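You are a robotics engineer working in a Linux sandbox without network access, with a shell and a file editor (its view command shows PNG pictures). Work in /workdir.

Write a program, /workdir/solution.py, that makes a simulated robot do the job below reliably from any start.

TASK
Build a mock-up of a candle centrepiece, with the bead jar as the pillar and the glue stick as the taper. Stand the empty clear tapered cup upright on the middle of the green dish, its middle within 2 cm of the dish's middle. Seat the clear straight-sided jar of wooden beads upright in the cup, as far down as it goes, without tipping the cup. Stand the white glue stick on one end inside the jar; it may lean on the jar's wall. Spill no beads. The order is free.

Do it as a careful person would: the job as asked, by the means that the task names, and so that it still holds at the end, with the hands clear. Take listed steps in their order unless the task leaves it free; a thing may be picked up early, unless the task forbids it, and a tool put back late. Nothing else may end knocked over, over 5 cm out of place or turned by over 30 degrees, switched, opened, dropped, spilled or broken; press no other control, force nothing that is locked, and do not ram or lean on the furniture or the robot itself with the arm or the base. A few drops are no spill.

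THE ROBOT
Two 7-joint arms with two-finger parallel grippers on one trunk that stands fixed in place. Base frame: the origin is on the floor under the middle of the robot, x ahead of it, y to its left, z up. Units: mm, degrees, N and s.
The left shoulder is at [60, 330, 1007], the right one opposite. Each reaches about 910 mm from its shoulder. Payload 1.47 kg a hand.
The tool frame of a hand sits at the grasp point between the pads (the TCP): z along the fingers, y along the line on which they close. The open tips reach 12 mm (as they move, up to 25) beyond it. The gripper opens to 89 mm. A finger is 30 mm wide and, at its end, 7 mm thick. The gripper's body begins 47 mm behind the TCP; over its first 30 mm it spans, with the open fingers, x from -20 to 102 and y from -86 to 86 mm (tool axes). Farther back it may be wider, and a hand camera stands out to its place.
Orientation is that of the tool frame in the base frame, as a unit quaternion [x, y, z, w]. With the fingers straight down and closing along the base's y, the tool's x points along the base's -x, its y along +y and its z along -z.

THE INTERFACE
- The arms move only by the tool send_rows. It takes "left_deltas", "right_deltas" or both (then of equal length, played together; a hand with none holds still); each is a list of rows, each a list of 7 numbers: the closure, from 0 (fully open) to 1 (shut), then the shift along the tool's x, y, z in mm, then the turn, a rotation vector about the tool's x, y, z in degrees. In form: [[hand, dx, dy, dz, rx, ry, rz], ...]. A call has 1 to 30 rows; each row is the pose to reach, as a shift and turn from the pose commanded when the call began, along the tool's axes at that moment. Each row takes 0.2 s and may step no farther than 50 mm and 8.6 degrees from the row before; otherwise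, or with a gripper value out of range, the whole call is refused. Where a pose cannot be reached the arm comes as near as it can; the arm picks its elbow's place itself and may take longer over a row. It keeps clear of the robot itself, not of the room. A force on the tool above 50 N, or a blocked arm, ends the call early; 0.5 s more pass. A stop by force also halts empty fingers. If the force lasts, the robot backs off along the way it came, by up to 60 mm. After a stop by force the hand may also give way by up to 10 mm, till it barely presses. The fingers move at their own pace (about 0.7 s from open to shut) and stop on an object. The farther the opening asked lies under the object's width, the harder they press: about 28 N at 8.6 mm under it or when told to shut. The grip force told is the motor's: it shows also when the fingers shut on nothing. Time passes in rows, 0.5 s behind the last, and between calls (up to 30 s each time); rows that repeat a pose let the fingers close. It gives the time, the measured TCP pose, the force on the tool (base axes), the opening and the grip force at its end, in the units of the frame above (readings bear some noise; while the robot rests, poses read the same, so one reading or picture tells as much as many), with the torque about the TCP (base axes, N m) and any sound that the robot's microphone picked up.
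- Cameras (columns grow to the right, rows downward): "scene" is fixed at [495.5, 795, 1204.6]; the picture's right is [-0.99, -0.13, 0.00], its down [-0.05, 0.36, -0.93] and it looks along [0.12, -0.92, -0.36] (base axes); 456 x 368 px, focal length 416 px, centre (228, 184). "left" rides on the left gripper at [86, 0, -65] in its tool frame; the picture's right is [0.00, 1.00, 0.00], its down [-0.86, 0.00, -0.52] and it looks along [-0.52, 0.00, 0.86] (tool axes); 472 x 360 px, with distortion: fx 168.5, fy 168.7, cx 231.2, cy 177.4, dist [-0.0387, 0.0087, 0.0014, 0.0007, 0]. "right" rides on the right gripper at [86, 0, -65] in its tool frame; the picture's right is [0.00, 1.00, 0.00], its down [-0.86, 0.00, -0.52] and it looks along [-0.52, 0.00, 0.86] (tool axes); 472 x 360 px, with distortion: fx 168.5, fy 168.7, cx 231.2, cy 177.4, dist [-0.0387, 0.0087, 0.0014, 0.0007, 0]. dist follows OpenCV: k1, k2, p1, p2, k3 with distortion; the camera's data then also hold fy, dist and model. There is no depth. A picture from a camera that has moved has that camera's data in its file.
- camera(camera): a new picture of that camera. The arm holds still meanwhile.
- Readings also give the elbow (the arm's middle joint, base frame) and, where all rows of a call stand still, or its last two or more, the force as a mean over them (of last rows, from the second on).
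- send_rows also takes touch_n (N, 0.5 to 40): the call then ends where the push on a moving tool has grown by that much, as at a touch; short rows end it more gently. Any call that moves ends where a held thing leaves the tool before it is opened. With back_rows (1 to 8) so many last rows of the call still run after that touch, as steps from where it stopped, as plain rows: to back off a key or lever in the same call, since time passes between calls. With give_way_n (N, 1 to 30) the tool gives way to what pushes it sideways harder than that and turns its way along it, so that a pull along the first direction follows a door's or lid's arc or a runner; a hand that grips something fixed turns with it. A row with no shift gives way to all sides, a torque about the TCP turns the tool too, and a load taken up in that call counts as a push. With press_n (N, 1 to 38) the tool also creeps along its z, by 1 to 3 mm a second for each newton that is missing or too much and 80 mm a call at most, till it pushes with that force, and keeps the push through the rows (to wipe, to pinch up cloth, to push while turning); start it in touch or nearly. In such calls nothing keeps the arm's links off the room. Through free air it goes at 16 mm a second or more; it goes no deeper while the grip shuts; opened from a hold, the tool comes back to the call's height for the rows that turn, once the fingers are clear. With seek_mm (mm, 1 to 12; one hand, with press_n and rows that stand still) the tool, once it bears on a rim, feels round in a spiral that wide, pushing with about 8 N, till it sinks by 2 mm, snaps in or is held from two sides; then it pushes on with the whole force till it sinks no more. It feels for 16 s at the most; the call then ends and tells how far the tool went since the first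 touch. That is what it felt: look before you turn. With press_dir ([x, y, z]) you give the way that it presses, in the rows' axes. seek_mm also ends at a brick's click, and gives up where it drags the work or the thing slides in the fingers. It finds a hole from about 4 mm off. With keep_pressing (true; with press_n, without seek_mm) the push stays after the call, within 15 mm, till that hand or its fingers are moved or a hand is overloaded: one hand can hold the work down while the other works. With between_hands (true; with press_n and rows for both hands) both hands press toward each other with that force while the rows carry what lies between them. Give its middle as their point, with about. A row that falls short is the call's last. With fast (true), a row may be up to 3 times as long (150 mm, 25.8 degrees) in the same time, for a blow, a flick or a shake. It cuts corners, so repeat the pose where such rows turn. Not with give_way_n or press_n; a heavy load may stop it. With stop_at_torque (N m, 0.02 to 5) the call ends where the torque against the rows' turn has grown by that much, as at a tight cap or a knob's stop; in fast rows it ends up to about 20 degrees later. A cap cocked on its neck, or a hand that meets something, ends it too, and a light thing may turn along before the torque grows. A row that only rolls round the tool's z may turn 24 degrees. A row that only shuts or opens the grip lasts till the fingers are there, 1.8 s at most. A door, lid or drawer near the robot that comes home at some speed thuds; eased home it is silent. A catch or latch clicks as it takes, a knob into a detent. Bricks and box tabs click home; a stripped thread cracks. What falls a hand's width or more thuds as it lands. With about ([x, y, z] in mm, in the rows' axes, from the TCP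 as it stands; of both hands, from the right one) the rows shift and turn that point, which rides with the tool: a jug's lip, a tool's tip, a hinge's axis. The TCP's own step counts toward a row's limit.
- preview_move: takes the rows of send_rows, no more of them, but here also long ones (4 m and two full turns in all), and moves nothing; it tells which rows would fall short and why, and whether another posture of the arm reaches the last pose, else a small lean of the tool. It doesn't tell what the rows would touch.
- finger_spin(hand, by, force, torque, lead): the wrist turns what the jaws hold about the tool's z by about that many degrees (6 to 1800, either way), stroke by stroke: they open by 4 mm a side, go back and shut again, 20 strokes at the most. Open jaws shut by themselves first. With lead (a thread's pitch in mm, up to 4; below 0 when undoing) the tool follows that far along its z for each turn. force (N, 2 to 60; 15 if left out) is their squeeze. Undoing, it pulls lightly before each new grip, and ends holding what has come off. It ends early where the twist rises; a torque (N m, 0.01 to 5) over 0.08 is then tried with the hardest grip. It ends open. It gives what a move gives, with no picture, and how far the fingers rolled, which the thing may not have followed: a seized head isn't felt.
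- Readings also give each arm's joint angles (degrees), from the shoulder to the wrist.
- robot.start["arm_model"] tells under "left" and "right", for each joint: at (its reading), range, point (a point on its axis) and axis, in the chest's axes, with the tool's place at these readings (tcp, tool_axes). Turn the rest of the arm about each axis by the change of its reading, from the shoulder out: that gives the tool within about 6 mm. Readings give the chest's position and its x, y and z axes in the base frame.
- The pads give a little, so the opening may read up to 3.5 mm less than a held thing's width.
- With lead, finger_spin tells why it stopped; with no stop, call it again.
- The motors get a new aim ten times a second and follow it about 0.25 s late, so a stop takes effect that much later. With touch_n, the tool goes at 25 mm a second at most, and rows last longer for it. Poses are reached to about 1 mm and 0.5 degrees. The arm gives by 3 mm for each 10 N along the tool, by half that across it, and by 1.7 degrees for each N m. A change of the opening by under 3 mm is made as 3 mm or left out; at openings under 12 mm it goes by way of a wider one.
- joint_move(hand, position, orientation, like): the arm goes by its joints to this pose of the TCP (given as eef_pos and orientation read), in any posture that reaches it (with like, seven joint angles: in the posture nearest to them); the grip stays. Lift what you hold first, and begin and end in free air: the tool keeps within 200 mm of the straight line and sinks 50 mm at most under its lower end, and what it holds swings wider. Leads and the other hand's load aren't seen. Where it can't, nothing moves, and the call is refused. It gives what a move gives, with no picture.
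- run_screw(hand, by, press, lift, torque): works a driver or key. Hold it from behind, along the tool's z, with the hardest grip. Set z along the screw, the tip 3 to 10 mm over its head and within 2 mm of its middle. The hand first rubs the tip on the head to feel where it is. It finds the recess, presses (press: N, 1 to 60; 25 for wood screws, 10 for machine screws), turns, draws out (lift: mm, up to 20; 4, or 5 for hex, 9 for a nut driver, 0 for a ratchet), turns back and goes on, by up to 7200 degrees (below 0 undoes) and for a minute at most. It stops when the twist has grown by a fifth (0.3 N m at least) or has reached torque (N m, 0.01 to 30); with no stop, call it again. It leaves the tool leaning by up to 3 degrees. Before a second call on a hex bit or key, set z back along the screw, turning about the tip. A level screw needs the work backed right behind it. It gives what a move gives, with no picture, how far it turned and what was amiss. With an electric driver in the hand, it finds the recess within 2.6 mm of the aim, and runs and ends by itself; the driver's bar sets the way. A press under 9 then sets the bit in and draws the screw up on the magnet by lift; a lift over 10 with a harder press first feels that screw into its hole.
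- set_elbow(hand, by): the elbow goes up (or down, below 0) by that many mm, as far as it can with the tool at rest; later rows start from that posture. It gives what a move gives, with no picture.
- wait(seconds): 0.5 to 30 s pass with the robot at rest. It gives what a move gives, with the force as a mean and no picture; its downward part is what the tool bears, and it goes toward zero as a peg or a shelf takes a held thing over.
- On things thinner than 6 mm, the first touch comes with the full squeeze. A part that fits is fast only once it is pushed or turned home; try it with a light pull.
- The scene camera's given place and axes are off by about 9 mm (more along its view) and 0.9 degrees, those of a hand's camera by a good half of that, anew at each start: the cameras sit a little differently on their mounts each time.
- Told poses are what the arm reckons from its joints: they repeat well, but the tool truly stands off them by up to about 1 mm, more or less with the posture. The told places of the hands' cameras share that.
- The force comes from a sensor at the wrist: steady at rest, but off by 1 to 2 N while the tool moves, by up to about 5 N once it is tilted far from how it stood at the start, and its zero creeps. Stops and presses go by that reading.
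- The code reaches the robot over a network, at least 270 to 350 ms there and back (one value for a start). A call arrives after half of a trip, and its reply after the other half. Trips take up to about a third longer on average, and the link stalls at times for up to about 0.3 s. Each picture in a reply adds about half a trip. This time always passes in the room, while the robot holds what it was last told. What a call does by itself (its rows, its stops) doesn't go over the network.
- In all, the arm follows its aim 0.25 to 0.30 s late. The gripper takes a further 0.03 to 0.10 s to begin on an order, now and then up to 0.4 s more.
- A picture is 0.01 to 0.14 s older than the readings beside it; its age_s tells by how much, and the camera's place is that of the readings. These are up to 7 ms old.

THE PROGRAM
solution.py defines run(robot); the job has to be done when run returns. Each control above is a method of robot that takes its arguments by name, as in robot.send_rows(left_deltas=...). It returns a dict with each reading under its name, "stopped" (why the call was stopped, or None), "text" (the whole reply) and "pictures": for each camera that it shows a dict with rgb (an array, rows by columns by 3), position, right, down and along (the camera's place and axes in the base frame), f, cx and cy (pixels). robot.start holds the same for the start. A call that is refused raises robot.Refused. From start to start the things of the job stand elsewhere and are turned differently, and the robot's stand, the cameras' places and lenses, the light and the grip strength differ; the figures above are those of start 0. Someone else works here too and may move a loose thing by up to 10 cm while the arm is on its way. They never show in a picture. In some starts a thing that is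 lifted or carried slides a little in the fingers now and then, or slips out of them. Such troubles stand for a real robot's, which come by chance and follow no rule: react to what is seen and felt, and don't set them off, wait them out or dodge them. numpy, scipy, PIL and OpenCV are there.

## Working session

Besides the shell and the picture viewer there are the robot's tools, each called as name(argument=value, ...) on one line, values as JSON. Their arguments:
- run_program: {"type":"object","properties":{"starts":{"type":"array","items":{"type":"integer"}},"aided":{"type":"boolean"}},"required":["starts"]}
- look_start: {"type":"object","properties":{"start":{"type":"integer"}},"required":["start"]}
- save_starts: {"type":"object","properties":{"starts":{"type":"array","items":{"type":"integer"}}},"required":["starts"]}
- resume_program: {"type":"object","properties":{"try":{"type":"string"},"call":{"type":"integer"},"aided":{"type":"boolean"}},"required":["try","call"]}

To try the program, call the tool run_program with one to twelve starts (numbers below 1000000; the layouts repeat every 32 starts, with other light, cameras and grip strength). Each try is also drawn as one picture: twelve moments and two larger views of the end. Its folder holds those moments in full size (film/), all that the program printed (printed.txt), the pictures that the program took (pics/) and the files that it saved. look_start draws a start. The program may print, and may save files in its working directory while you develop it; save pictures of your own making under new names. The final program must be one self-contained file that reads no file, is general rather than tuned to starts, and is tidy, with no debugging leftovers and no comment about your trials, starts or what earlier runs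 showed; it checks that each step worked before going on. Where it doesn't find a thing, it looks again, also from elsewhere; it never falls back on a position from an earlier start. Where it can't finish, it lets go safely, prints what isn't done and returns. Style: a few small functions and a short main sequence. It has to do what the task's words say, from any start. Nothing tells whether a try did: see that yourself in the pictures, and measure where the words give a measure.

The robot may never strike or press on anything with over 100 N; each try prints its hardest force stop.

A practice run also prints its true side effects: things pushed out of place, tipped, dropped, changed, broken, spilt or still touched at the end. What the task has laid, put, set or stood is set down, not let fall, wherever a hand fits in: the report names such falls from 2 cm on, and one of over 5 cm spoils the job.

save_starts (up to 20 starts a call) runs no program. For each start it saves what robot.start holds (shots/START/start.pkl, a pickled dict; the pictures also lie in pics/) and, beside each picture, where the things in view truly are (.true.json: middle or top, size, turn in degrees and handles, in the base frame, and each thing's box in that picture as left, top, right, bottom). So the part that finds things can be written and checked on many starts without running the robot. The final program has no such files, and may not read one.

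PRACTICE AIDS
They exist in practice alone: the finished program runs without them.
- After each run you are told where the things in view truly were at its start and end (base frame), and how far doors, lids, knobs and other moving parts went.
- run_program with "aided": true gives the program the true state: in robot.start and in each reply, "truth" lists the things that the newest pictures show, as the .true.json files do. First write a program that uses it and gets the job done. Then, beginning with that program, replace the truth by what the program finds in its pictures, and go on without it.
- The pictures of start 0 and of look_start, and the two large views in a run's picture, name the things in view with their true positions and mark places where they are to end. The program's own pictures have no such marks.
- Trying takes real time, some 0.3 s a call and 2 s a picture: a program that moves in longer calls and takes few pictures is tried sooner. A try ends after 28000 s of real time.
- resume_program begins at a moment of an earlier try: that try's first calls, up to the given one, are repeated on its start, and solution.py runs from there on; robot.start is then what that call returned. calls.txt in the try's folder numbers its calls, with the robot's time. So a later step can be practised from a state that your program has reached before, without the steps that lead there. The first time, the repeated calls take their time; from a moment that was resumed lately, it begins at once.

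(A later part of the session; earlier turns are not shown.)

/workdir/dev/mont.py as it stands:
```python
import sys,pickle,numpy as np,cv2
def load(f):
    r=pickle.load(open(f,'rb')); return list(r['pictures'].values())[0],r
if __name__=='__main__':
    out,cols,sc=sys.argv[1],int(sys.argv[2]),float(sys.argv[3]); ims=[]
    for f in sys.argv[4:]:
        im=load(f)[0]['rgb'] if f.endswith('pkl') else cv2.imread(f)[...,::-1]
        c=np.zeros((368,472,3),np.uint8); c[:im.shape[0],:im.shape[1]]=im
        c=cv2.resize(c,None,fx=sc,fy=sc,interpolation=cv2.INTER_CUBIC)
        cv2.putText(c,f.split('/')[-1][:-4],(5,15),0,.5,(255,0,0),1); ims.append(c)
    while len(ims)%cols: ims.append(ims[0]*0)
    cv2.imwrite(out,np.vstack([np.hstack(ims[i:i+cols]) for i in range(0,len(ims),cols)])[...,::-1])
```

run_program(starts=[0,1,3,4,5,6,7,8], aided=true)

```text
start 0: the program ran to its end; ended at 132 s after 87 calls; force stops 0; side effects: none; picture: runs/006_start0/film.png
truly, at the start (base frame, mm): rinsing cup middle [755.0, -150.0, 805.0], turned 82.0 degrees; green dish middle [683.0, 239.0, 773.0], turned -112.0 degrees; bead jar middle [737.0, -289.0, 803.0], turned 48.0 degrees; glue stick middle [630.0, -200.0, 765.0], turned 0.0 degrees
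truly, at the end (base frame, mm): rinsing cup middle [679.0, 245.0, 809.0], turned 111.0 degrees; green dish middle [683.0, 239.0, 773.0], turned -112.0 degrees; bead jar middle [681.0, 244.0, 842.0], turned 89.0 degrees; glue stick middle [684.0, 259.0, 858.0], turned 22.0 degrees; orange gem middle [880.0, 192.0, 767.0], turned 91.0 degrees; black gem middle [882.0, 155.0, 767.0], turned 67.0 degrees; black gem middle [902.0, 181.0, 767.0], turned -136.0 degrees; blue dish middle [905.0, 175.0, 773.0], turned -90.0 degrees; orange gem middle [909.0, 159.0, 767.0], turned -83.0 degrees; blue gem middle [913.0, 202.0, 767.0], turned -90.0 degrees; black gem middle [929.0, 173.0, 767.0], turned 165.0 degrees; clear gem middle [886.0, 38.0, 767.0], turned 154.0 degrees; clear gem middle [878.0, 13.0, 767.0], turned -137.0 degrees; clear gem middle [914.0, 43.0, 767.0], turned -67.0 degrees; white dish middle [905.0, 25.0, 773.0], turned -90.0 degrees; clear gem middle [907.0, 21.0, 767.0], turned -133.0 degrees
5  34  53 -93] stopped in row 2 (right hand): the force on the tool changed by as much as was asked; the commanded pose now lies on the row's line, as far along as the tool got t 101.4 2.6s
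right go [ 630.  -152.2  787.1] err [ 0.8  0.  -0.1] 0.36 F [0.2 0.1 0.1] open 23.9 q [ 49  45 -40  95  34  53 -94] None t 102.4 1.5s
right jaw 0 10.8 27.4 [ 0.1  0.  -0.3]
right go [ 630.8 -152.1  787. ] err [0. 0. 0.] 0.0 F [ 0.1 -0.1 -0.3] open 10.8 q [ 49  45 -40  95  34  53 -94] None t 105.2 1.7s
     rel stick [-47.9  -0.2  21. ] tilt 90
right go [ 630.8 -152.1  802. ] err [-0.2 -0.6 -0.1] 0.4 F [-0.1 -0.1 -0.1] open 10.8 q [ 50  43 -40  94  33  55 -93] None t 106.4 1.8s
     rel stick [-48.4   0.3  21.8] tilt 90
right go [ 630.6 -152.7  900. ] err [-0.7 -0.7  0.1] 0.16 F [-0.2 -0.5 -0.3] open 10.8 q [ 52  36 -45  90  27  66 -89] None t 108.3 2.3s
     rel stick [-48.6  -0.   21.1] tilt 90
right go [ 570.8  142.2 1005. ] err [ 1.5 -0.2  0.2] 0.31 F [-0.1 -0.1 -0.5] open 10.8 q [ 83  27 -44 103  51  16 -37] None t 111.8 4.9s
     rel stick [-48.    0.7  21.5] tilt 136
right go [ 600.2  169.3 1005. ] err [-0.2 -0.1  0.8] 0.19 F [-0.1 -0.2 -0.3] open 10.8 q [ 17  51  37 104   0 -58 -28] None t 115.0 4.3s
     rel stick [-47.8   0.6  21.1] tilt 180
right go [ 667.   231.1 1005. ] err [-0.4  0.5  0. ] 0.19 F [-0.4  0.  -0.7] open 10.8 q [ 26  64  34  74   0 -44 -30] None t 118.2 3.8s
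     rel stick [-48.    0.4  21.8] tilt 180
right go [667.  231.1 904. ] err [-0.   0.2 -0.7] 0.21 F [-0.1 -0.2  1.1] open 10.8 q [ 28  79  32  65  -8 -48 -26] None t 124.4 8.0s
     rel stick [-47.4   0.1  21.6] tilt 179
STICK {'name': 'glue stick', 'centre': [683.0, 246.0, 855.0], 'size': [11.0, 11.0, 100.0], 'yaw': 22.0, 'tilt': 179, 'foot_top_z': [805.0, 905.0]} {'name': 'bead jar', 'centre': [681.0, 244.0, 842.0], 'size': [68.0, 68.0, 85.0], 'yaw': 89.0, 'tilt': 5, 'foot_top_z': [796.0, 888.0]}
right jaw 40 39.6 0.1 [-0.1 -0.1 -0.5]
right go [667.  231.2 953. ] err [-0.8  0.1 -0.6] 0.16 F [-0.5  0.1 -0.6] open 39.6 q [ 27  70  33  71  -4 -46 -28] None t 127.8 3.0s
!!MOVED stick [683. 246. 855.] [680. 258. 858.] 165 25.0
right jaw 88.8 88.8 0.1 [-0.3 -0.3 -0.3]
right go [ 636.9  203.3 1010. ] err [-0.2  0.7 -0.2] 0.13 F [-0.2 -0.4 -0.5] open 88.8 q [ 64  40 -28  78  35  23 -21] None t 131.4 3.2s
END cup [679.0, 245.0, 809.0] 0 [764.0, 854.0]
END jar [681.0, 244.0, 842.0] 5 [795.0, 888.0]
END dish [683.0, 239.0, 773.0] 0 [760.0, 785.0]
END stick [683.0, 259.0, 858.0] 165 [808.0, 908.0]

start 1: the program ran to its end; ended at 222 s after 139 calls; force stops 0; side effects: none; picture: runs/006_start1/film.png
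truly, at the start (base frame, mm): rinsing cup middle [683.0, -75.0, 805.0], turned -84.0 degrees; green dish middle [776.0, 236.0, 773.0], turned 24.0 degrees; bead jar middle [870.0, -329.0, 803.0], turned -4.0 degrees; glue stick middle [680.0, -200.0, 765.0], turned 0.0 degrees
truly, at the end (base frame, mm): rinsing cup middle [776.0, 235.0, 809.0], turned -58.0 degrees; green dish middle [776.0, 236.0, 773.0], turned 24.0 degrees; bead jar middle [776.0, 236.0, 843.0], turned 41.0 degrees; glue stick middle [686.0, -62.0, 766.0], turned 127.0 degrees; orange gem middle [930.0, 192.0, 767.0], turned 91.0 degrees; black gem middle [932.0, 155.0, 767.0], turned 67.0 degrees; black gem middle [952.0, 181.0, 767.0], turned -136.0 degrees; blue dish middle [955.0, 175.0, 773.0], turned -90.0 degrees; blue gem middle [963.0, 202.0, 767.0], turned -90.0 degrees; orange gem middle [959.0, 159.0, 767.0], turned -83.0 degrees; black gem middle [979.0, 173.0, 767.0], turned 165.0 degrees; clear gem middle [936.0, 38.0, 767.0], turned 154.0 degrees; clear gem middle [928.0, 13.0, 767.0], turned -137.0 degrees; clear gem middle [964.0, 43.0, 767.0], turned -67.0 degrees; white dish middle [955.0, 25.0, 773.0], turned -90.0 degrees; clear gem middle [957.0, 21.0, 767.0], turned -133.0 degrees
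.3] err [ 0.2  0.7 -1.8] 12.37 F [0.2 0.1 0. ] open 24.0 q [ 27  71  23  19 -24  85  44] None t 190.9 1.3s
left jaw 0 0.0 18.8 [ 0.   0.1 -0.2]
left go [700.1 -37.6 900.6] err [0. 0. 0.] 0.0 F [0.  0.1 0. ] open 0.0 q [ 26  69  23  22 -24  84  44] None t 193.5 1.2s
     rel stick [-32.8  16.4 132.5] tilt 90
left go [700.1 -37.6 915.6] err [-1.5  1.4  0.2] 0.32 F [0.  0.  0.1] open 0.0 q [ 26  68  23  21 -24  85  44] None t 195.6 2.2s
     rel stick [-33.8  16.8 147.8] tilt 90
!!SLID stick [-1.   0.4 15.2] tilt 90 open 0.0 None
left go [698.6 -36.2 900. ] err [ 1.5 -0.7 -0.5] 0.32 F [ 0.   0.1 -0.2] open 0.0 q [ 28  72  20  17 -22  86  43] None t 197.4 1.7s
     rel stick [-32.8  17.1 131.4] tilt 90
!!SLID stick [  1.    0.3 -16.3] tilt 90 open 0.0 None
left go [ 627.3  255.5 1005. ] err [ 1.3 -0.7 -0.2] 0.5 F [0.1 0.1 0.1] open 0.0 q [-21  -2  30 135   9   2  -8] None t 201.2 3.4s
     rel stick [-97.5 305.5 240.5] tilt 90
!!SLID stick [-64.6 288.4 109. ] tilt 90 open 0.0 None
left go [ 666.9  250.3 1005. ] err [-0.1  0.8  0.1] 0.41 F [ 0.1 -0.1  0.1] open 0.0 q [-16  33  27 133   0 -73 -14] None t 204.7 2.6s
     rel stick [-240.7  306.7   59.4] tilt 90
!!SLID stick [-143.3    1.2 -181.1] tilt 90 open 0.0 None
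left go [ 757.2  238.5 1005. ] err [0.3 0.3 0.8] 0.25 F [0.3 0.  0.3] open 0.0 q [-11  43  25 112   0 -62 -17] None t 207.2 1.6s
     rel stick [-238.9  308.1  -32.7] tilt 90
!!SLID stick [  1.8   1.4 -92.1] tilt 90 open 0.0 None
left go [757.2 238.5 904. ] err [-0.7  0.  -0.8] 0.13 F [0.3 0.3 0. ] open 0.0 q [ -8  59  21 105  -4 -71 -17] None t 212.8 4.9s
     rel stick [-136.8  307.3  -31.3] tilt 90
!!SLID stick [102.2  -0.9   1.4] tilt 90 open 0.0 None
STICK {'name': 'glue stick', 'centre': [686.0, -62.0, 766.0], 'size': [11.0, 11.0, 100.0], 'yaw': 127.0, 'tilt': 90, 'foot_top_z': [758.0, 773.0]} {'name': 'bead jar', 'centre': [776.0, 236.0, 843.0], 'size': [68.0, 68.0, 85.0], 'yaw': 41.0, 'tilt': 1, 'foot_top_z': [800.0, 886.0]}
left jaw 40 40.0 0.0 [0.6 0.2 0.2]
left go [756.4 238.5 953.2] err [-0.4  0.  -0.6] 0.0 F [0.3 0.2 0.3] open 40.0 q [-10  50  22 110  -3 -67 -16] None t 216.5 1.5s
left jaw 88.8 88.8 0.1 [0.4 0.3 0. ]
left go [ 716.5  243.8 1010. ] err [ 0.3 -0.7 -0.2] 0.26 F [0.2 0.5 0.3] open 88.8 q [ 33  14 -25 114  23   8 -17] None t 220.7 2.3s
END cup [776.0, 235.0, 809.0] 0 [764.0, 854.0]
END jar [776.0, 236.0, 843.0] 1 [800.0, 886.0]
END dish [776.0, 236.0, 773.0] 0 [760.0, 785.0]
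END stick [686.0, -62.0, 766.0] 90 [758.0, 773.0]

start 3: the program ran to its end; ended at 137 s after 88 calls; force stops 0; side effects: none; picture: runs/006_start3/film.png
truly, at the start (base frame, mm): rinsing cup middle [725.0, -25.0, 805.0], turned -177.0 degrees; green dish middle [590.0, 267.0, 773.0], turned -76.0 degrees; bead jar middle [578.0, 19.0, 803.0], turned 33.0 degrees; glue stick middle [580.0, -200.0, 765.0], turned 0.0 degrees
truly, at the end (base frame, mm): rinsing cup middle [590.0, 265.0, 809.0], turned -162.0 degrees; green dish middle [590.0, 267.0, 773.0], turned -76.0 degrees; bead jar middle [590.0, 266.0, 844.0], turned 57.0 degrees; glue stick middle [606.0, 263.0, 860.0], turned 43.0 degrees; orange gem middle [830.0, 192.0, 767.0], turned 91.0 degrees; black gem middle [832.0, 155.0, 767.0], turned 67.0 degrees; black gem middle [852.0, 181.0, 767.0], turned -136.0 degrees; blue dish middle [855.0, 175.0, 773.0], turned -90.0 degrees; blue gem middle [863.0, 202.0, 767.0], turned -90.0 degrees; orange gem middle [859.0, 159.0, 767.0], turned -83.0 degrees; black gem middle [879.0, 173.0, 767.0], turned 165.0 degrees; clear gem middle [836.0, 38.0, 767.0], turned 154.0 degrees; clear gem middle [828.0, 13.0, 767.0], turned -137.0 degrees; clear gem middle [864.0, 43.0, 767.0], turned -67.0 degrees; white dish middle [855.0, 25.0, 773.0], turned -90.0 degrees; clear gem middle [857.0, 21.0, 767.0], turned -133.0 degrees
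09  10  42 -78] stopped in row 2 (right hand): the force on the tool changed by as much as was asked; the commanded pose now lies on the row's line, as far along as the tool got t 108.3 2.8s
right go [ 579.7 -152.4  786.4] err [ 0.8 -0.5  0.3] 0.48 F [-0.2 -0.1 -0.1] open 23.6 q [ 31  30 -14 109  10  42 -77] None t 109.4 1.5s
right jaw 0 10.8 28.7 [-0.2  0.  -0.1]
right go [ 580.4 -152.7  786.5] err [0. 0. 0.] 0.0 F [-0.2  0.  -0.1] open 10.8 q [ 31  30 -14 109  10  42 -77] None t 112.0 1.9s
     rel stick [-47.2   0.9  20.7] tilt 90
right go [ 580.4 -152.7  801.5] err [-0.5 -0.2 -0.3] 0.0 F [-0.3 -0.2 -0.3] open 10.8 q [ 32  28 -14 109   9  44 -77] None t 113.2 1.8s
     rel stick [-48.    0.4  21.4] tilt 90
right go [ 579.9 -152.9  900. ] err [-0.8 -0.3 -0.1] 0.0 F [-0.1 -0.1 -0.4] open 10.8 q [ 32  19 -14 104   5  57 -74] None t 115.2 2.6s
     rel stick [-47.7   0.2  21.1] tilt 90
right go [ 490.3  153.9 1005. ] err [ 0.1 -1.6  1.2] 0.26 F [-3.3 -1.2  0.9] open 10.8 q [ 57  11  -8 119   7   5  -6] None t 117.8 4.7s
     rel stick [-46.5   0.1  21.6] tilt 136
right go [ 516.9  183.8 1005. ] err [-1.1  0.8  0.7] 0.43 F [-4.2 -1.8  1.9] open 10.4 q [ 31  40  23 116   0 -64 -14] None t 120.5 2.9s
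     rel stick [-46.7  -0.6  22.4] tilt 179
right go [ 577.4  251.8 1005. ] err [ 0.3 -0.9 -1.3] 0.29 F [-3.7 -2.2  1.7] open 10.4 q [ 35  53  21  92   0 -52 -17] None t 123.0 2.0s
     rel stick [-46.6  -0.1  21.7] tilt 180
right go [577.4 251.8 904. ] err [0.1 0.7 1. ] 0.37 F [-3.9 -2.1  3.1] open 10.4 q [ 37  67  19  83  -4 -59 -16] None t 128.4 7.2s
     rel stick [-48.1  -0.1  21.8] tilt 179
STICK {'name': 'glue stick', 'centre': [591.0, 269.0, 857.0], 'size': [11.0, 11.0, 100.0], 'yaw': 32.0, 'tilt': 179, 'foot_top_z': [807.0, 907.0]} {'name': 'bead jar', 'centre': [590.0, 266.0, 844.0], 'size': [68.0, 68.0, 85.0], 'yaw': 57.0, 'tilt': 2, 'foot_top_z': [799.0, 888.0]}
right jaw 40 39.6 0.1 [-4.2 -2.1  1.9]
right go [577.6 253.  954.2] err [-0.3  0.  -0.3] 0.15 F [-3.9 -2.3  1.8] open 39.6 q [ 36  60  20  88  -3 -56 -16] None t 132.0 2.9s
!!MOVED stick [591. 269. 857.] [606. 263. 860.] 163 44.0
right jaw 88.8 88.8 0.0 [-3.7 -2.1  1.9]
right go [ 550.1  221.2 1010. ] err [-0.6 -0.1 -0.3] 0.22 F [-3.7 -0.8  0. ] open 88.8 q [ 65  28 -18  95  22  15 -15] None t 135.6 3.3s
END cup [590.0, 265.0, 809.0] 0 [764.0, 854.0]
END jar [590.0, 266.0, 844.0] 2 [799.0, 888.0]
END dish [590.0, 267.0, 773.0] 0 [760.0, 785.0]
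END stick [606.0, 263.0, 860.0] 162 [810.0, 910.0]

start 4: the program ran to its end; ended at 45 s after 25 calls; force stops 0; side effects: water cup is still touched; picture: runs/006_start4/film.png
truly, at the start (base frame, mm): rinsing cup middle [678.0, 81.0, 805.0], turned 17.0 degrees; green dish middle [637.0, 241.0, 773.0], turned 77.0 degrees; bead jar middle [800.0, -354.0, 803.0], turned -158.0 degrees; glue stick middle [630.0, -200.0, 765.0], turned 0.0 degrees
truly, at the end (base frame, mm): rinsing cup middle [670.0, 45.0, 805.0], turned 29.0 degrees; green dish middle [637.0, 241.0, 773.0], turned 77.0 degrees; bead jar middle [800.0, -354.0, 803.0], turned -158.0 degrees; glue stick middle [630.0, -200.0, 765.0], turned 0.0 degrees; clear gem middle [878.0, 13.0, 767.0], turned -137.0 degrees; clear gem middle [886.0, 38.0, 767.0], turned 154.0 degrees; black gem middle [882.0, 155.0, 767.0], turned 67.0 degrees; orange gem middle [880.0, 192.0, 767.0], turned 91.0 degrees; white dish middle [905.0, 25.0, 773.0], turned -90.0 degrees; clear gem middle [899.0, -3.0, 767.0], turned -8.0 degrees; clear gem middle [907.0, 21.0, 767.0], turned -133.0 degrees; clear gem middle [914.0, 43.0, 767.0], turned -67.0 degrees; orange gem middle [909.0, 159.0, 767.0], turned -83.0 degrees; blue dish middle [905.0, 175.0, 773.0], turned -90.0 degrees; black gem middle [902.0, 181.0, 767.0], turned -136.0 degrees; clear gem middle [935.0, 27.0, 767.0], turned -128.0 degrees
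unroll [-30.0, -14.2, -5.0, 106.3, -1.4, 87.9, 3.2]
unroll [46.7, -25.1, -23.3, 122.3, -9.8, 81.2, -13.9]
left go [ 520  200 1000] err [1.9 1.1 0.3] 0.52 F [ 0.2 -0.3 -0.6] open 88.7 q [-13 -19  30 140   0  28  18] None t 8.1 3.7s
right go [ 520 -200 1000] err [0.4 0.3 0.6] 0.2 F [-0.5 -0.3  0. ] open 88.7 q [ 31 -17 -13 139 -26  31  37] None t 10.9 2.7s
left go [ 700  260 1000] err [-0.2 -1.4  1.6] 0.45 F [ 0.3 -0.1 -0.4] open 88.7 q [-18  15  27 106 -19  32  20] None t 14.1 2.8s
left go [ 450  420 1060] err [1.4 1.2 0.7] 0.56 F [ 0.2 -0.1 -0.4] open 88.7 q [-26 -38  10 146  13  43 -14] None t 18.1 3.5s
right go [ 700 -260 1000] err [-0.1  0.5 -0.8] 0.15 F [-0.4 -0.1  0.1] open 88.7 q [ 25  14 -19 106   2  30   6] None t 20.1 2.7s
right go [ 450 -420 1060] err [-0.3  0.2 -1.5] 0.44 F [-0.7 -0.3  0. ] open 88.7 q [ 14 -42 -23 146 -23  44  14] None t 23.2 3.0s
left go [625.5 102.1 951.6] err [1.4 1.9 1.3] 0.3 F [ 0.  -0.6 -0.5] open 88.7 q [  1  11  15 127 -43  -3  37] None t 27.0 5.0s
left go [632.1  99.5 884.5] err [ 0.3 -0.6  0.1] 0.44 F [ 0.  -0.6 -0.4] open 88.7 q [ 41  24 -30 124 -53 -19  53] None t 29.0 1.7s
left go [678.  81. 835.] err [-0.3 -0.9 -0.7] 0.25 F [-0.2 -0.5 -0.2] open 88.7 q [ 36  37 -25 112 -50 -19  54] None t 34.0 4.7s
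left jaw 0 83.2 27.8 [ 0.  -0.5  2.2]
left go [677.8  80.2 834.7] err [-0.1  0.   0. ] 0.0 F [ 0.  -0.5  2.4] open 83.2 q [ 36  37 -25 112 -50 -20  54] None t 37.7 1.9s
     rel cup [-20.8   0.1  21.2] tilt 0
left go [677.7  80.2 875. ] err [ 0.6 -0.5  3.7] 0.42 F [-0.1 -0.4  1.1] open 0.0 q [ 25  30 -12 112 -56 -11  55] stopped in row 2 (left hand): the held thing left the tool; the commanded pose is now the measured one t 41.0 4.6s
     rel cup [-48.7  35.4  55.5] tilt 0
!!SLID cup [-28.   35.2  34.2] tilt 0 open 0.0 stopped in row 2 (left hand): the held thing left the tool; the commanded pose is now the measured one
!!STOP stopped in row 2 (left hand): the held thing left the tool; the commanded pose is now the measured one
!!LOST cup {'name': 'rinsing cup', 'centre': [670.0, 45.0, 805.0], 'size': [84.0, 82.0, 90.0], 'yaw': 29.0, 'tilt': 0, 'foot_top_z': [760.0, 851.0]}
END cup [670.0, 45.0, 805.0] 0 [760.0, 851.0]
END jar [800.0, -354.0, 803.0] 0 [760.0, 845.0]
END dish [637.0, 241.0, 773.0] 0 [760.0, 785.0]
END stick [630.0, -200.0, 765.0] 90 [759.0, 772.0]

start 5: the program ran to its end; ended at 140 s after 88 calls; force stops 0; side effects: none; picture: runs/006_start5/film.png
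truly, at the start (base frame, mm): rinsing cup middle [757.0, -25.0, 805.0], turned -75.0 degrees; green dish middle [669.0, 187.0, 773.0], turned 15.0 degrees; bead jar middle [632.0, -25.0, 803.0], turned -160.0 degrees; glue stick middle [630.0, -200.0, 765.0], turned 0.0 degrees
truly, at the end (base frame, mm): rinsing cup middle [677.0, 188.0, 809.0], turned -69.0 degrees; green dish middle [669.0, 187.0, 773.0], turned 15.0 degrees; bead jar middle [677.0, 185.0, 840.0], turned -125.0 degrees; glue stick middle [683.0, 169.0, 855.0], turned 13.0 degrees; black gem middle [882.0, 155.0, 767.0], turned 67.0 degrees; orange gem middle [880.0, 192.0, 767.0], turned 91.0 degrees; black gem middle [902.0, 181.0, 767.0], turned -136.0 degrees; blue dish middle [905.0, 175.0, 773.0], turned -90.0 degrees; clear gem middle [886.0, 38.0, 767.0], turned 155.0 degrees; orange gem middle [909.0, 159.0, 767.0], turned -83.0 degrees; clear gem middle [878.0, 13.0, 767.0], turned -137.0 degrees; blue gem middle [913.0, 202.0, 767.0], turned -90.0 degrees; white dish middle [905.0, 25.0, 773.0], turned -90.0 degrees; black gem middle [929.0, 173.0, 767.0], turned 165.0 degrees; clear gem middle [914.0, 43.0, 767.0], turned -67.0 degrees; clear gem middle [907.0, 21.0, 767.0], turned -133.0 degrees
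-6  96   4  47 -76] stopped in row 2 (right hand): the force on the tool changed by as much as was asked; the commanded pose now lies on the row's line, as far along as the tool got t 110.0 3.5s
right go [ 630.6 -152.4  786.9] err [-0.5  0.1  0.3] 0.2 F [ 0.1 -0.1  0. ] open 23.4 q [ 22  37  -6  96   4  47 -76] None t 111.1 1.1s
right jaw 0 10.8 23.3 [0.2 0.  0. ]
right go [ 630.1 -152.3  786.9] err [0.  0.  0.1] 0.0 F [0.3 0.1 0. ] open 10.8 q [ 22  37  -6  96   4  47 -75] None t 113.7 1.8s
     rel stick [-47.7   0.1  21.1] tilt 90
right go [ 630.1 -152.3  802. ] err [-0.3 -0.3 -1. ] 0.0 F [ 0.3 -0.1 -0.3] open 10.8 q [ 22  36  -6  96   4  49 -75] None t 114.7 1.9s
     rel stick [-47.4   0.4  21.1] tilt 90
right go [ 629.8 -152.6  900. ] err [-0.2 -0.4  1. ] 0.11 F [-0.1 -0.2 -0.2] open 10.8 q [ 22  28  -6  91   3  62 -74] None t 116.8 2.3s
     rel stick [-47.9   0.7  21.1] tilt 90
right go [ 561.8   88.9 1005. ] err [ 1.  -1.4  0.2] 0.23 F [-0.4  0.5  0. ] open 10.8 q [ 46  12  -6 118   8   6  -6] None t 120.3 4.6s
     rel stick [-47.5   0.   22. ] tilt 135
right go [ 592.6  114.5 1005. ] err [-1.   0.3  0. ] 0.12 F [ 0.4  0.2 -0.4] open 10.5 q [ 26  40  18 115   0 -64 -11] None t 123.8 3.7s
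     rel stick [-47.    0.3  22.4] tilt 180
right go [ 662.4  172.8 1005. ] err [-0.6  0.2  0. ] 0.23 F [ 0.1  0.2 -0.4] open 10.5 q [ 30  53  17  89   0 -51 -14] None t 126.3 2.0s
     rel stick [-47.    0.1  22.1] tilt 179
right go [662.4 172.8 904. ] err [0.2 0.9 0.2] 0.26 F [0.3 0.3 0.1] open 10.5 q [ 31  68  16  81  -3 -58 -12] None t 131.8 7.8s
     rel stick [-47.2   0.3  22.5] tilt 179
STICK {'name': 'glue stick', 'centre': [680.0, 188.0, 857.0], 'size': [11.0, 11.0, 100.0], 'yaw': 24.0, 'tilt': 179, 'foot_top_z': [807.0, 907.0]} {'name': 'bead jar', 'centre': [677.0, 185.0, 840.0], 'size': [68.0, 68.0, 85.0], 'yaw': -125.0, 'tilt': 5, 'foot_top_z': [794.0, 887.0]}
right jaw 40 39.5 0.1 [ 0.2  0.2 -0.1]
right go [662.5 173.7 954. ] err [ 0.  -0.4 -0.1] 0.09 F [ 0.1  0.2 -0.2] open 39.5 q [ 30  60  16  86  -2 -55 -13] None t 135.4 3.1s
!!MOVED stick [680. 188. 857.] [682. 169. 855.] 156 14.0
right jaw 88.8 88.9 0.1 [ 0.1  0.2 -0.1]
right go [ 630.9  146.6 1010. ] err [ 0.6 -0.4  0.3] 0.29 F [ 0.   0.  -0.1] open 88.9 q [ 52  28 -14  93  17  15 -12] None t 139.0 3.5s
END cup [677.0, 188.0, 809.0] 0 [764.0, 854.0]
END jar [677.0, 185.0, 840.0] 5 [794.0, 887.0]
END dish [669.0, 187.0, 773.0] 0 [760.0, 785.0]
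END stick [683.0, 169.0, 855.0] 155 [808.0, 903.0]

start 6: the program ran to its end; ended at 70 s after 47 calls; force stops 0; side effects: none; picture: runs/006_start6/film.png
truly, at the start (base frame, mm): rinsing cup middle [712.0, 45.0, 805.0], turned 100.0 degrees; green dish middle [729.0, 330.0, 773.0], turned -48.0 degrees; bead jar middle [621.0, -69.0, 803.0], turned -133.0 degrees; glue stick middle [630.0, -200.0, 765.0], turned 0.0 degrees
truly, at the end (base frame, mm): rinsing cup middle [729.0, 330.0, 809.0], turned 124.0 degrees; green dish middle [729.0, 330.0, 773.0], turned -48.0 degrees; bead jar middle [623.0, -67.0, 803.0], turned -139.0 degrees; glue stick middle [630.0, -200.0, 765.0], turned 0.0 degrees; clear gem middle [878.0, 13.0, 767.0], turned -137.0 degrees; clear gem middle [899.0, -3.0, 767.0], turned -8.0 degrees; clear gem middle [886.0, 38.0, 767.0], turned 154.0 degrees; white dish middle [905.0, 25.0, 773.0], turned -90.0 degrees; clear gem middle [907.0, 21.0, 767.0], turned -133.0 degrees; gem cluster middle [874.0, -228.0, 763.0], turned -15.0 degrees; gem cluster middle [902.0, -166.0, 763.0], turned -70.0 degrees; clear gem middle [914.0, 43.0, 767.0], turned -67.0 degrees; clear gem middle [935.0, 27.0, 767.0], turned -128.0 degrees; black gem middle [882.0, 155.0, 767.0], turned 67.0 degrees; orange gem middle [909.0, 159.0, 767.0], turned -83.0 degrees; orange gem middle [880.0, 192.0, 767.0], turned 91.0 degrees
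 q [ 17  15 -22 142 -18 -22  18] None t 38.7 6.0s
     rel cup [-21.6  -0.4  22.2] tilt 0
left go [729. 330. 875.] err [ 1.2 -0.2 -0.9] 0.14 F [-0.2 -0.2 -0.2] open 82.4 q [  2  29  -6 116 -24 -11  24] None t 41.1 3.2s
     rel cup [-21.4  -0.2  21.2] tilt 0
left go [729. 330. 831.] err [0.5 0.2 8.8] 0.18 F [ 0.1 -0.1  0.7] open 82.4 q [  4  34  -9 116 -23 -16  23] stopped in row 2 (left hand): the force on the tool changed by as much as was asked; the commanded pose now lies on the row's line, as far along as the tool got t 44.3 4.7s
     rel cup [-21.4  -0.7  22.2] tilt 0
left jaw 88.8 88.8 0.1 [ 0.  -0.2  0.2]
left go [679.3 330.2 888.6] err [-0.8 -0.7  0.1] 0.24 F [-0.7  0.  -0.1] open 88.8 q [  6  20 -11 128 -23 -14  22] None t 48.0 2.0s
left go [678.5 329.5 958.7] err [-0.8  0.1 -0.4] 0.15 F [-0.3 -0.1 -0.6] open 88.8 q [-12  11   9 127 -23  -3  20] None t 49.7 1.9s
PUT cup {'name': 'rinsing cup', 'centre': [729.0, 330.0, 809.0], 'size': [84.0, 82.0, 90.0], 'yaw': 124.0, 'tilt': 0, 'foot_top_z': [764.0, 854.0]}
left go [574.9 -36.2 949.6] err [1.9 2.6 0.8] 0.18 F [-0.3 -0.4  0.2] open 88.8 q [ 22  14   9 124 -31  -3  26] None t 53.9 4.2s
left go [580.7 -40.3 882.5] err [ 0.2 -0.5  1.1] 0.18 F [-0.2 -0.4  0.2] open 88.8 q [ 41  24 -12 122 -33 -14  32] None t 55.7 1.9s
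left go [621. -69. 833.] err [-0.7 -0.9 -0.4] 0.49 F [ 0.1 -0.1  0.3] open 88.8 q [ 41  38 -12 110 -30 -15  31] None t 60.7 5.2s
left jaw 0 66.8 27.6 [-0.4 -0.3  0.3]
left go [620.1 -70.  832.6] err [0. 0. 0.] 0.0 F [-0.1 -0.4  0.1] open 66.8 q [ 41  38 -12 110 -29 -15  31] None t 64.5 2.0s
     rel jar [-20.5  -0.4  21.4] tilt 0
left go [620.1 -70.  945. ] err [  0.4   0.6 -21.5] 0.31 F [ 0.1 -0.1  0.3] open 0.0 q [ 25  26   6 110 -38  -2  33] stopped in row 5 (left hand): the held thing left the tool; the commanded pose is now the measured one t 66.9 3.5s
     rel jar [-85.1  -3.2  85.3] tilt 0
!!SLID jar [-64.6  -2.8  63.9] tilt 0 open 0.0 stopped in row 5 (left hand): the held thing left the tool; the commanded pose is now the measured one
!!STOP stopped in row 5 (left hand): the held thing left the tool; the commanded pose is now the measured one
!!LOST jar {'name': 'bead jar', 'centre': [623.0, -67.0, 803.0], 'size': [68.0, 68.0, 85.0], 'yaw': -139.0, 'tilt': 0, 'foot_top_z': [760.0, 845.0]}
END cup [729.0, 330.0, 809.0] 0 [764.0, 854.0]
END jar [623.0, -67.0, 803.0] 0 [760.0, 845.0]
END dish [729.0, 330.0, 773.0] 0 [760.0, 785.0]
END stick [630.0, -200.0, 765.0] 90 [759.0, 772.0]

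start 7: the program ran to its end; ended at 140 s after 89 calls; force stops 0; side effects: none; picture: runs/006_start7/film.png
truly, at the start (base frame, mm): rinsing cup middle [726.0, 37.0, 805.0], turned -81.0 degrees; green dish middle [678.0, 191.0, 773.0], turned 84.0 degrees; bead jar middle [798.0, -312.0, 803.0], turned -113.0 degrees; glue stick middle [680.0, -150.0, 765.0], turned 0.0 degrees
truly, at the end (base frame, mm): rinsing cup middle [677.0, 196.0, 809.0], turned -69.0 degrees; green dish middle [678.0, 191.0, 773.0], turned 84.0 degrees; bead jar middle [680.0, 195.0, 841.0], turned -74.0 degrees; glue stick middle [673.0, 191.0, 855.0], turned 31.0 degrees; black gem middle [932.0, 205.0, 767.0], turned 67.0 degrees; orange gem middle [930.0, 242.0, 767.0], turned 91.0 degrees; clear gem middle [928.0, 63.0, 767.0], turned -137.0 degrees; clear gem middle [936.0, 88.0, 767.0], turned 154.0 degrees; black gem middle [952.0, 231.0, 767.0], turned -136.0 degrees; blue dish middle [955.0, 225.0, 773.0], turned -90.0 degrees; orange gem middle [959.0, 209.0, 767.0], turned -83.0 degrees; white dish middle [955.0, 75.0, 773.0], turned -90.0 degrees; clear gem middle [949.0, 47.0, 767.0], turned -8.0 degrees; clear gem middle [957.0, 71.0, 767.0], turned -133.0 degrees; clear gem middle [964.0, 93.0, 767.0], turned -67.0 degrees; blue gem middle [963.0, 252.0, 767.0], turned -90.0 degrees
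truly, parts that move: glue gun trigger slides from 0 (shut) to 14 (open) mm: -0 at the start, -0 to -0 on the way, -0 at the end
as asked; the commanded pose now lies on the row's line, as far along as the tool got t 108.5 2.2s
right go [ 680.2 -102.5  786.8] err [-0.6 -0.2  0. ] 0.33 F [ 0.  -0.1 -0.5] open 23.9 q [ 31  51 -17  74  15  58 -78] None t 109.6 1.3s
right jaw 0 10.8 27.4 [ 0.   0.  -0.2]
right go [ 679.9 -102.6  786.9] err [0. 0. 0.] 0.0 F [ 0.  -0.1 -0.2] open 10.8 q [ 31  51 -17  74  15  58 -78] None t 112.3 1.4s
     rel stick [-47.4   0.2  21.9] tilt 90
right go [ 679.9 -102.6  801.9] err [-0.6 -0.3 -0.7] 0.11 F [ 0.   0.  -0.7] open 10.8 q [ 31  49 -17  73  15  60 -78] None t 113.4 1.2s
     rel stick [-47.1  -0.2  28.3] tilt 99
!!SLID stick [ 0.3 -0.3  6.4] tilt 99 open 10.8 None
right go [ 679.3 -102.9  900. ] err [ 0.  -0.1 -0.9] 0.11 F [ 0.2  0.1 -0.2] open 10.8 q [ 30  44 -17  67  12  72 -76] None t 116.2 2.7s
     rel stick [-47.    0.8  28.1] tilt 98
right go [ 565.5   98.1 1005. ] err [1.3 0.  2. ] 0.26 F [0.3 1.  1.2] open 10.8 q [ 62  14 -21 114  22   7 -17] None t 119.6 5.5s
     rel stick [-46.2   1.1  30.1] tilt 145
right go [ 596.1  123.9 1005. ] err [-0.5 -0.5 -0.5] 0.42 F [0.  2.3 2.2] open 10.8 q [ 14  46  36 112   1 -63 -25] None t 123.1 4.7s
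     rel stick [-46.5   0.7  29.9] tilt 170
right go [ 665.5  182.7 1005. ] err [-0.6  0.1 -0.2] 0.1 F [0.2 2.2 2. ] open 10.8 q [ 21  58  33  87   0 -50 -27] None t 125.7 2.8s
     rel stick [-46.8   0.3  30. ] tilt 170
right go [665.5 182.7 904. ] err [-0.3  1.1  0.5] 0.1 F [0.  2.4 3.3] open 10.4 q [ 24  72  30  79  -7 -55 -25] None t 131.2 8.3s
     rel stick [-49.5   1.1  26.3] tilt 174
!!SLID stick [-2.4  1.3 -1.9] tilt 174 open 10.4 None
STICK {'name': 'glue stick', 'centre': [686.0, 200.0, 855.0], 'size': [11.0, 11.0, 100.0], 'yaw': 24.0, 'tilt': 174, 'foot_top_z': [805.0, 906.0]} {'name': 'bead jar', 'centre': [680.0, 195.0, 841.0], 'size': [68.0, 68.0, 85.0], 'yaw': -74.0, 'tilt': 5, 'foot_top_z': [795.0, 888.0]}
right jaw 40 39.6 0.0 [-0.1  2.3  2.3]
right go [665.2 183.5 954.2] err [ 0.1 -0.9 -1.1] 0.0 F [-0.1  2.2  2. ] open 39.6 q [ 22  65  31  84  -4 -53 -25] None t 134.7 3.1s
!!MOVED stick [686. 200. 855.] [673. 190. 855.] 154 32.0
right jaw 88.8 88.8 0.0 [-0.1  2.3  2.3]
right go [ 634.2  156.2 1010. ] err [-0.2  0.1  0.4] 0.36 F [0.4 1.2 1.2] open 88.8 q [ 64  33 -27  89  35  18 -23] None t 138.3 3.2s
END cup [677.0, 196.0, 809.0] 0 [764.0, 854.0]
END jar [680.0, 195.0, 841.0] 5 [795.0, 888.0]
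END dish [678.0, 191.0, 773.0] 0 [760.0, 785.0]
END stick [673.0, 191.0, 855.0] 154 [808.0, 903.0]

start 8: the program ran to its end; ended at 202 s after 134 calls; force stops 0; side effects: none; picture: runs/006_start8/film.png
truly, at the start (base frame, mm): rinsing cup middle [721.0, 43.0, 805.0], turned 162.0 degrees; green dish middle [689.0, 259.0, 773.0], turned 76.0 degrees; bead jar middle [828.0, -176.0, 803.0], turned 109.0 degrees; glue stick middle [680.0, -150.0, 765.0], turned 0.0 degrees
truly, at the end (base frame, mm): rinsing cup middle [690.0, 260.0, 809.0], turned 179.0 degrees; green dish middle [689.0, 259.0, 773.0], turned 76.0 degrees; bead jar middle [688.0, 259.0, 843.0], turned 144.0 degrees; glue stick middle [680.0, -52.0, 766.0], turned -48.0 degrees; orange gem middle [930.0, 242.0, 767.0], turned 91.0 degrees; black gem middle [932.0, 205.0, 767.0], turned 67.0 degrees; black gem middle [952.0, 231.0, 767.0], turned -136.0 degrees; blue dish middle [955.0, 225.0, 773.0], turned -90.0 degrees; blue gem middle [963.0, 252.0, 767.0], turned -90.0 degrees; orange gem middle [959.0, 209.0, 767.0], turned -83.0 degrees; black gem middle [979.0, 223.0, 767.0], turned 165.0 degrees; clear gem middle [936.0, 88.0, 767.0], turned 154.0 degrees; clear gem middle [928.0, 63.0, 767.0], turned -137.0 degrees; white dish middle [955.0, 75.0, 773.0], turned -90.0 degrees; clear gem middle [964.0, 93.0, 767.0], turned -67.0 degrees
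91.3] err [-0.5  0.6 -1.5] 9.65 F [0.3 0.5 0.1] open 23.9 q [ 28  69   9  23 -10  84  44] None t 174.3 1.2s
left jaw 0 0.0 18.0 [0.3 0.6 0. ]
left go [700.3 -27.9 889.9] err [0. 0. 0.] 0.0 F [0.3 0.7 0.1] open 0.0 q [ 28  69   9  23 -10  84  44] None t 176.8 1.0s
     rel stick [-35.6  16.1 121.7] tilt 90
left go [700.3 -27.9 904.9] err [-1.7  1.6  0.4] 0.52 F [0.7 0.4 0.2] open 0.0 q [30 64  0 30 -2 81 42] None t 178.4 1.6s
     rel stick [-36.1  16.4 137.3] tilt 90
!!SLID stick [-0.5  0.3 15.5] tilt 90 open 0.0 None
left go [698.6 -26.3 900. ] err [ 0.6 -0.6 -0.2] 0.33 F [0.3 0.7 0.3] open 0.0 q [30 68  0 23 -2 84 42] None t 180.0 1.1s
     rel stick [-35.5  16.5 131.8] tilt 90
!!SLID stick [ 0.5  0.1 -5.5] tilt 90 open 0.0 None
left go [ 538.9  275.9 1005. ] err [-0.1 -0.4 -0.1] 0.41 F [0.  1.6 0.3] open 0.0 q [ 21 -20 -19 151 -30   4  24] None t 183.1 2.9s
     rel stick [-45.1 309.1 294.4] tilt 90
!!SLID stick [ -9.6 292.6 162.6] tilt 90 open 0.0 None
left go [ 578.7  271.4 1005. ] err [ 0.7 -0.7 -0.2] 0.04 F [-1.9  2.3 -0.6] open 0.0 q [-31  28  41 151   0 -83 -18] None t 185.8 2.2s
     rel stick [-238.8  309.3  136.4] tilt 90
!!SLID stick [-193.7    0.2 -158. ] tilt 90 open 0.0 None
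left go [ 669.1  261.1 1005. ] err [-0.2 -0.6  0.1] 0.2 F [-2.2  2.5 -0.4] open 0.0 q [-27  37  40 133   0 -73 -23] None t 188.3 1.7s
     rel stick [-239.1  309.1   47.2] tilt 90
!!SLID stick [ -0.3  -0.2 -89.2] tilt 90 open 0.0 None
left go [669.1 261.1 904. ] err [ 0.1  0.2 -0.8] 0.04 F [-1.8  2.4 -0.6] open 0.0 q [-22  55  33 126  -8 -83 -26] None t 193.7 5.6s
     rel stick [-137.2  310.1   46.1] tilt 90
!!SLID stick [101.9   1.   -1.1] tilt 90 open 0.0 None
STICK {'name': 'glue stick', 'centre': [680.0, -52.0, 766.0], 'size': [11.0, 11.0, 100.0], 'yaw': -48.0, 'tilt': 90, 'foot_top_z': [758.0, 773.0]} {'name': 'bead jar', 'centre': [688.0, 259.0, 843.0], 'size': [68.0, 68.0, 85.0], 'yaw': 144.0, 'tilt': 2, 'foot_top_z': [799.0, 887.0]}
left jaw 40 39.9 0.1 [-1.8  2.5 -0.3]
left go [669.3 261.4 953.5] err [-0.3  0.   0.7] 0.0 F [-1.8  2.3 -0.5] open 39.9 q [-24  46  36 130  -4 -78 -24] None t 197.3 2.5s
left jaw 88.8 88.8 0.1 [-1.6  2.3 -0.5]
left go [ 628.4  265.7 1010. ] err [ 0.  -0.6 -0.2] 0.06 F [-0.3  1.3 -0.4] open 88.8 q [-36  -4  44 135  14   3 -11] None t 201.0 2.7s
END cup [690.0, 260.0, 809.0] 0 [764.0, 854.0]
END jar [688.0, 259.0, 843.0] 2 [799.0, 887.0]
END dish [689.0, 259.0, 773.0] 0 [760.0, 785.0]
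END stick [680.0, -52.0, 766.0] 90 [758.0, 773.0]
```

```bash
cd /workdir; for s in 0 1 3 4 5 6 7 8; do echo "== $s"; grep -e '^!!' -e SEAT -e 'PUT jar' runs/006_start$s/printed.txt | grep -v 'open 0.0 None' | sed -e "s/'size': \[[^]]*\], //g" -e "s/'name': //g; s/'centre': //g; s/'foot_top_z': //g; s/\.0//g" | cut -c1-170; done; grep -A12 'jaw 24' runs/006_start8/printed.txt | sed -n 28,50p | cut -c1-150
```

```text
== 0
SEAT0 {'bead jar', [685, 239, 848], 'yaw': 87, 'tilt': 0, [805, 891]} {'rinsing cup', [685, 240, 809], 'yaw': 110, 'tilt': 0, [764, 855]}
SEAT1 {'bead jar', [685, 240, 848], 'yaw': 87, 'tilt': 0, [805, 891]} {'rinsing cup', [685, 240, 809], 'yaw': 109, 'tilt': 0, [764, 854]}
PUT jar {'bead jar', [681, 244, 843], 'yaw': 89, 'tilt': 4, [797, 888]}
!!MOVED stick [683. 246. 855.] [680. 258. 858.] 165 25
== 1
!!MOVED cup [683. -75. 805.] [734. -94. 805.] 0 -83
PUT jar {'bead jar', [750, -9, 803], 'yaw': 21, 'tilt': 0, [760, 845]}
SEAT0 {'bead jar', [776, 237, 848], 'yaw': 40, 'tilt': 0, [805, 891]} {'rinsing cup', [776, 237, 809], 'yaw': -58, 'tilt': 0, [764, 855]}
SEAT1 {'bead jar', [777, 237, 848], 'yaw': 40, 'tilt': 0, [805, 891]} {'rinsing cup', [777, 237, 809], 'yaw': -58, 'tilt': 0, [764, 854]}
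PUT jar {'bead jar', [776, 236, 843], 'yaw': 41, 'tilt': 1, [800, 886]}
!!MOVED stick [681. -58. 780.] [686. -62. 766.] 90 127
== 3
!!SLID cup [ 2.8  1.  -0.7] tilt 2 open 81.2 None
SEAT0 {'bead jar', [590, 266, 848], 'yaw': 58, 'tilt': 0, [806, 891]} {'rinsing cup', [590, 266, 809], 'yaw': -162, 'tilt': 0, [764, 854]}
SEAT1 {'bead jar', [590, 265, 848], 'yaw': 57, 'tilt': 0, [805, 891]} {'rinsing cup', [590, 265, 809], 'yaw': -162, 'tilt': 0, [764, 854]}
PUT jar {'bead jar', [590, 266, 844], 'yaw': 57, 'tilt': 2, [800, 888]}
!!MOVED stick [591. 269. 857.] [606. 263. 860.] 163 44
== 4
!!SLID cup [-28.   35.2  34.2] tilt 0 open 0 stopped in row 2 (left hand): the held thing left the tool; the commanded pose is now the measured one
!!STOP stopped in row 2 (left hand): the held thing left the tool; the commanded pose is now the measured one
!!LOST cup {'rinsing cup', [670, 45, 805], 'yaw': 29, 'tilt': 0, [760, 851]}
== 5
!!MOVED cup [669. 187. 809.] [679. 192. 809.] 0 -70
SEAT0 {'bead jar', [668, 187, 897], 'yaw': -142, 'tilt': 1, [853, 940]} {'rinsing cup', [679, 191, 809], 'yaw': -71, 'tilt': 0, [764, 854]}
SEAT1 {'bead jar', [668, 186, 897], 'yaw': -142, 'tilt': 2, [853, 940]} {'rinsing cup', [679, 191, 809], 'yaw': -71, 'tilt': 1, [764, 855]}
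PUT jar {'bead jar', [677, 185, 840], 'yaw': -125, 'tilt': 5, [794, 887]}
!!MOVED stick [680. 188. 857.] [682. 169. 855.] 156 14
== 6
!!SLID jar [-64.6  -2.8  63.9] tilt 0 open 0 stopped in row 5 (left hand): the held thing left the tool; the commanded pose is now the measured one
!!STOP stopped in row 5 (left hand): the held thing left the tool; the commanded pose is now the measured one
!!LOST jar {'bead jar', [623, -67, 803], 'yaw': -139, 'tilt': 0, [760, 845]}
== 7
SEAT0 {'bead jar', [679, 193, 848], 'yaw': -75, 'tilt': 1, [805, 891]} {'rinsing cup', [679, 193, 809], 'yaw': -70, 'tilt': 0, [764, 854]}
SEAT1 {'bead jar', [680, 193, 848], 'yaw': -74, 'tilt': 0, [805, 891]} {'rinsing cup', [680, 194, 809], 'yaw': -69, 'tilt': 0, [764, 854]}
PUT jar {'bead jar', [680, 195, 841], 'yaw': -74, 'tilt': 5, [795, 888]}
!!SLID stick [ 0.3 -0.3  6.4] tilt 99 open 10.8 None
!!SLID stick [-2.4  1.3 -1.9] tilt 174 open 10.4 None
!!MOVED stick [686. 200. 855.] [673. 190. 855.] 154 32
== 8
PUT jar {'bead jar', [740, 50, 803], 'yaw': 127, 'tilt': 0, [760, 845]}
SEAT0 {'bead jar', [689, 260, 848], 'yaw': 144, 'tilt': 0, [805, 890]} {'rinsing cup', [689, 260, 809], 'yaw': 179, 'tilt': 0, [764, 854]}
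SEAT1 {'bead jar', [689, 259, 848], 'yaw': 144, 'tilt': 0, [805, 890]} {'rinsing cup', [690, 260, 809], 'yaw': 179, 'tilt': 0, [764, 854]}
PUT jar {'bead jar', [688, 259, 843], 'yaw': 144, 'tilt': 2, [799, 887]}
!!MOVED stick [680. -53. 779.] [680. -52. 766.] 90 -48
     rel stick [-35.6  16.1 121.7] tilt 90
left go [700.3 -27.9 904.9] err [-1.7  1.6  0.4] 0.52 F [0.7 0.4 0.2] open 0.0 q [30 64  0 30 -2 81 42] None t 178.4 1.6s
     rel stick [-36.1  16.4 137.3] tilt 90
!!SLID stick [-0.5  0.3 15.5] tilt 90 open 0.0 None
left go [698.6 -26.3 900. ] err [ 0.6 -0.6 -0.2] 0.33 F [0.3 0.7 0.3] open 0.0 q [30 68  0 23 -2 84 42] None t 180.0 1.1s
     rel stick [-35.5  16.5 131.8] tilt 90
!!SLID stick [ 0.5  0.1 -5.5] tilt 90 open 0.0 None
left go [ 538.9  275.9 1005. ] err [-0.1 -0.4 -0.1] 0.41 F [0.  1.6 0.3] open 0.0 q [ 21 -20 -19 151 -30   4  24] None t 183.1 2.9s
```

```bash
cd /workdir; grep -B4 -A2 '!!MOVED cup' runs/006_start1/printed.txt | cut -c1-150; echo; grep -B9 -A1 '!!MOVED cup' runs/006_start5/printed.txt | cut -c1-150; echo;  grep -B4 -A3 '!!SLID cup' runs/006_start3/printed.txt | cut -c1-150; python3 dev/mont.py dev/m.png 4 1 runs/006_start4/*_{cup_shut,l_lost,s_lost}.pkl runs/006_start6/*_s_lost.pkl runs/006_start5/*_{jar_before,jar_over}.pkl runs/006_start7/*_{r_stick_before,r_end}.pkl
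```

```text
right go [ 700 -260 1000] err [ 0.3  0.5 -1.2] 0.12 F [0.8 0.2 0.1] open 88.8 q [ 34  16 -29 106   7  30   2] None t 18.5 2.2s
right go [ 450 -420 1060] err [-1.3  0.1 -0.2] 0.15 F [1.2 0.5 0.3] open 88.8 q [ 20 -44 -28 145 -29  47  19] None t 21.7 3.1s
left go [635.6 -44.2 951.6] err [0.7 0.7 3. ] 0.28 F [ 0.3 -0.4  0.1] open 88.8 q [ 24  22   7 111 -21   1  18] None t 26.0 4.7s
left go [641.5 -48.  884.5] err [-0.6  0.2 -0.6] 0.23 F [ 0.  -0.1  0. ] open 88.8 q [ 31  31  -1 111 -23  -8  21] None t 28.1 2.1s
!!MOVED cup [683. -75. 805.] [734. -94. 805.] 0 -83.0
left go [640.9 -47.8 950. ] err [ 1.   1.3 -0.3] 0.19 F [ 0.3  0.4 -0.3] open 88.8 q [ 23  24   8 110 -21   2  18] None t 29.9 1.8s
left go [686.1 -63.9 951.6] err [-0.3 -1.1  0.4] 0.27 F [-0.2  0.3  0. ] open 88.8 q [ 22  32  10  97 -20   7  15] None t 31.4 2.0s

left go [632. -25. 833.] err [0.1 0.7 0. ] 0.45 F [-0.2  0.1 -0.1] open 88.9 q [ 38  36 -12 115 -24 -17  26] None t 68.3 3.3s
left jaw 0 66.1 22.8 [-0.2  0.3 -0.1]
left go [632.  -24.2 833.3] err [0. 0. 0.] 0.11 F [-0.2  0.2 -0.2] open 66.1 q [ 38  36 -12 115 -24 -17  26] None t 72.3 2.2s
     rel jar [-21.3   0.7  21.6] tilt 0
left go [632.  -24.2 945. ] err [ 1.2  0.8 -0.3] 0.15 F [ 0.   0.2 -0.9] open 66.1 q [ 23  21   6 115 -26  -1  22] None t 74.7 2.8s
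     rel jar [-21.7   0.7  21.7] tilt 0
left go [561.9 212.1 945. ] err [1.5 0.3 1.7] 0.53 F [ 2.9 -0.2  2.6] open 66.1 q [ 61  -3 -60 138 -85  -7  75] None t 78.6 5.1s
     rel jar [-22.7   0.2  22.2] tilt 1
left go [669. 187. 945.] err [-2.2 -0.2 -2.2] 0.16 F [-0.2 -0.1 -0.7] open 66.1 q [  3  14   5 126 -32  -5  27] None t 82.2 5.5s
!!MOVED cup [669. 187. 809.] [679. 192. 809.] 0 -70.0
     rel jar [-21.5   0.7  22.1] tilt 0

left go [724.6 -25.8 947. ] err [ 0.1  0.4 -1.1] 0.15 F [-0.9  1.1 -0.1] open 82.4 q [ 22  35   6  94 -12   7   8] None t 36.5 3.4s
     rel cup [-20.1  -0.3  22.2] tilt 0
left go [480.8 280.  947. ] err [ 0.5 -1.   1.5] 0.16 F [0.6 0.8 0.7] open 81.2 q [ 154   19 -166  152  -98  -16   88] None t 42.1 9.0s
     rel cup [-18.1   0.8  20.8] tilt 2
!!SLID cup [ 2.8  1.  -0.7] tilt 2 open 81.2 None
left go [590. 267. 947.] err [-1.   0.  -0.3] 0.28 F [-0.4  0.8 -0.1] open 81.2 q [ 144   -1 -149  136  -79   -8   71] None t 45.3 5.1s
     rel cup [-18.2   0.8  21. ] tilt 2
left go [590. 267. 831.] err [-0.8  0.1  6. ] 0.23 F [-0.7  1.4  0.6] open 81.2 q [ 131  -24 -129  129 -140   12  123] stopped in row 3 (left hand): t
```

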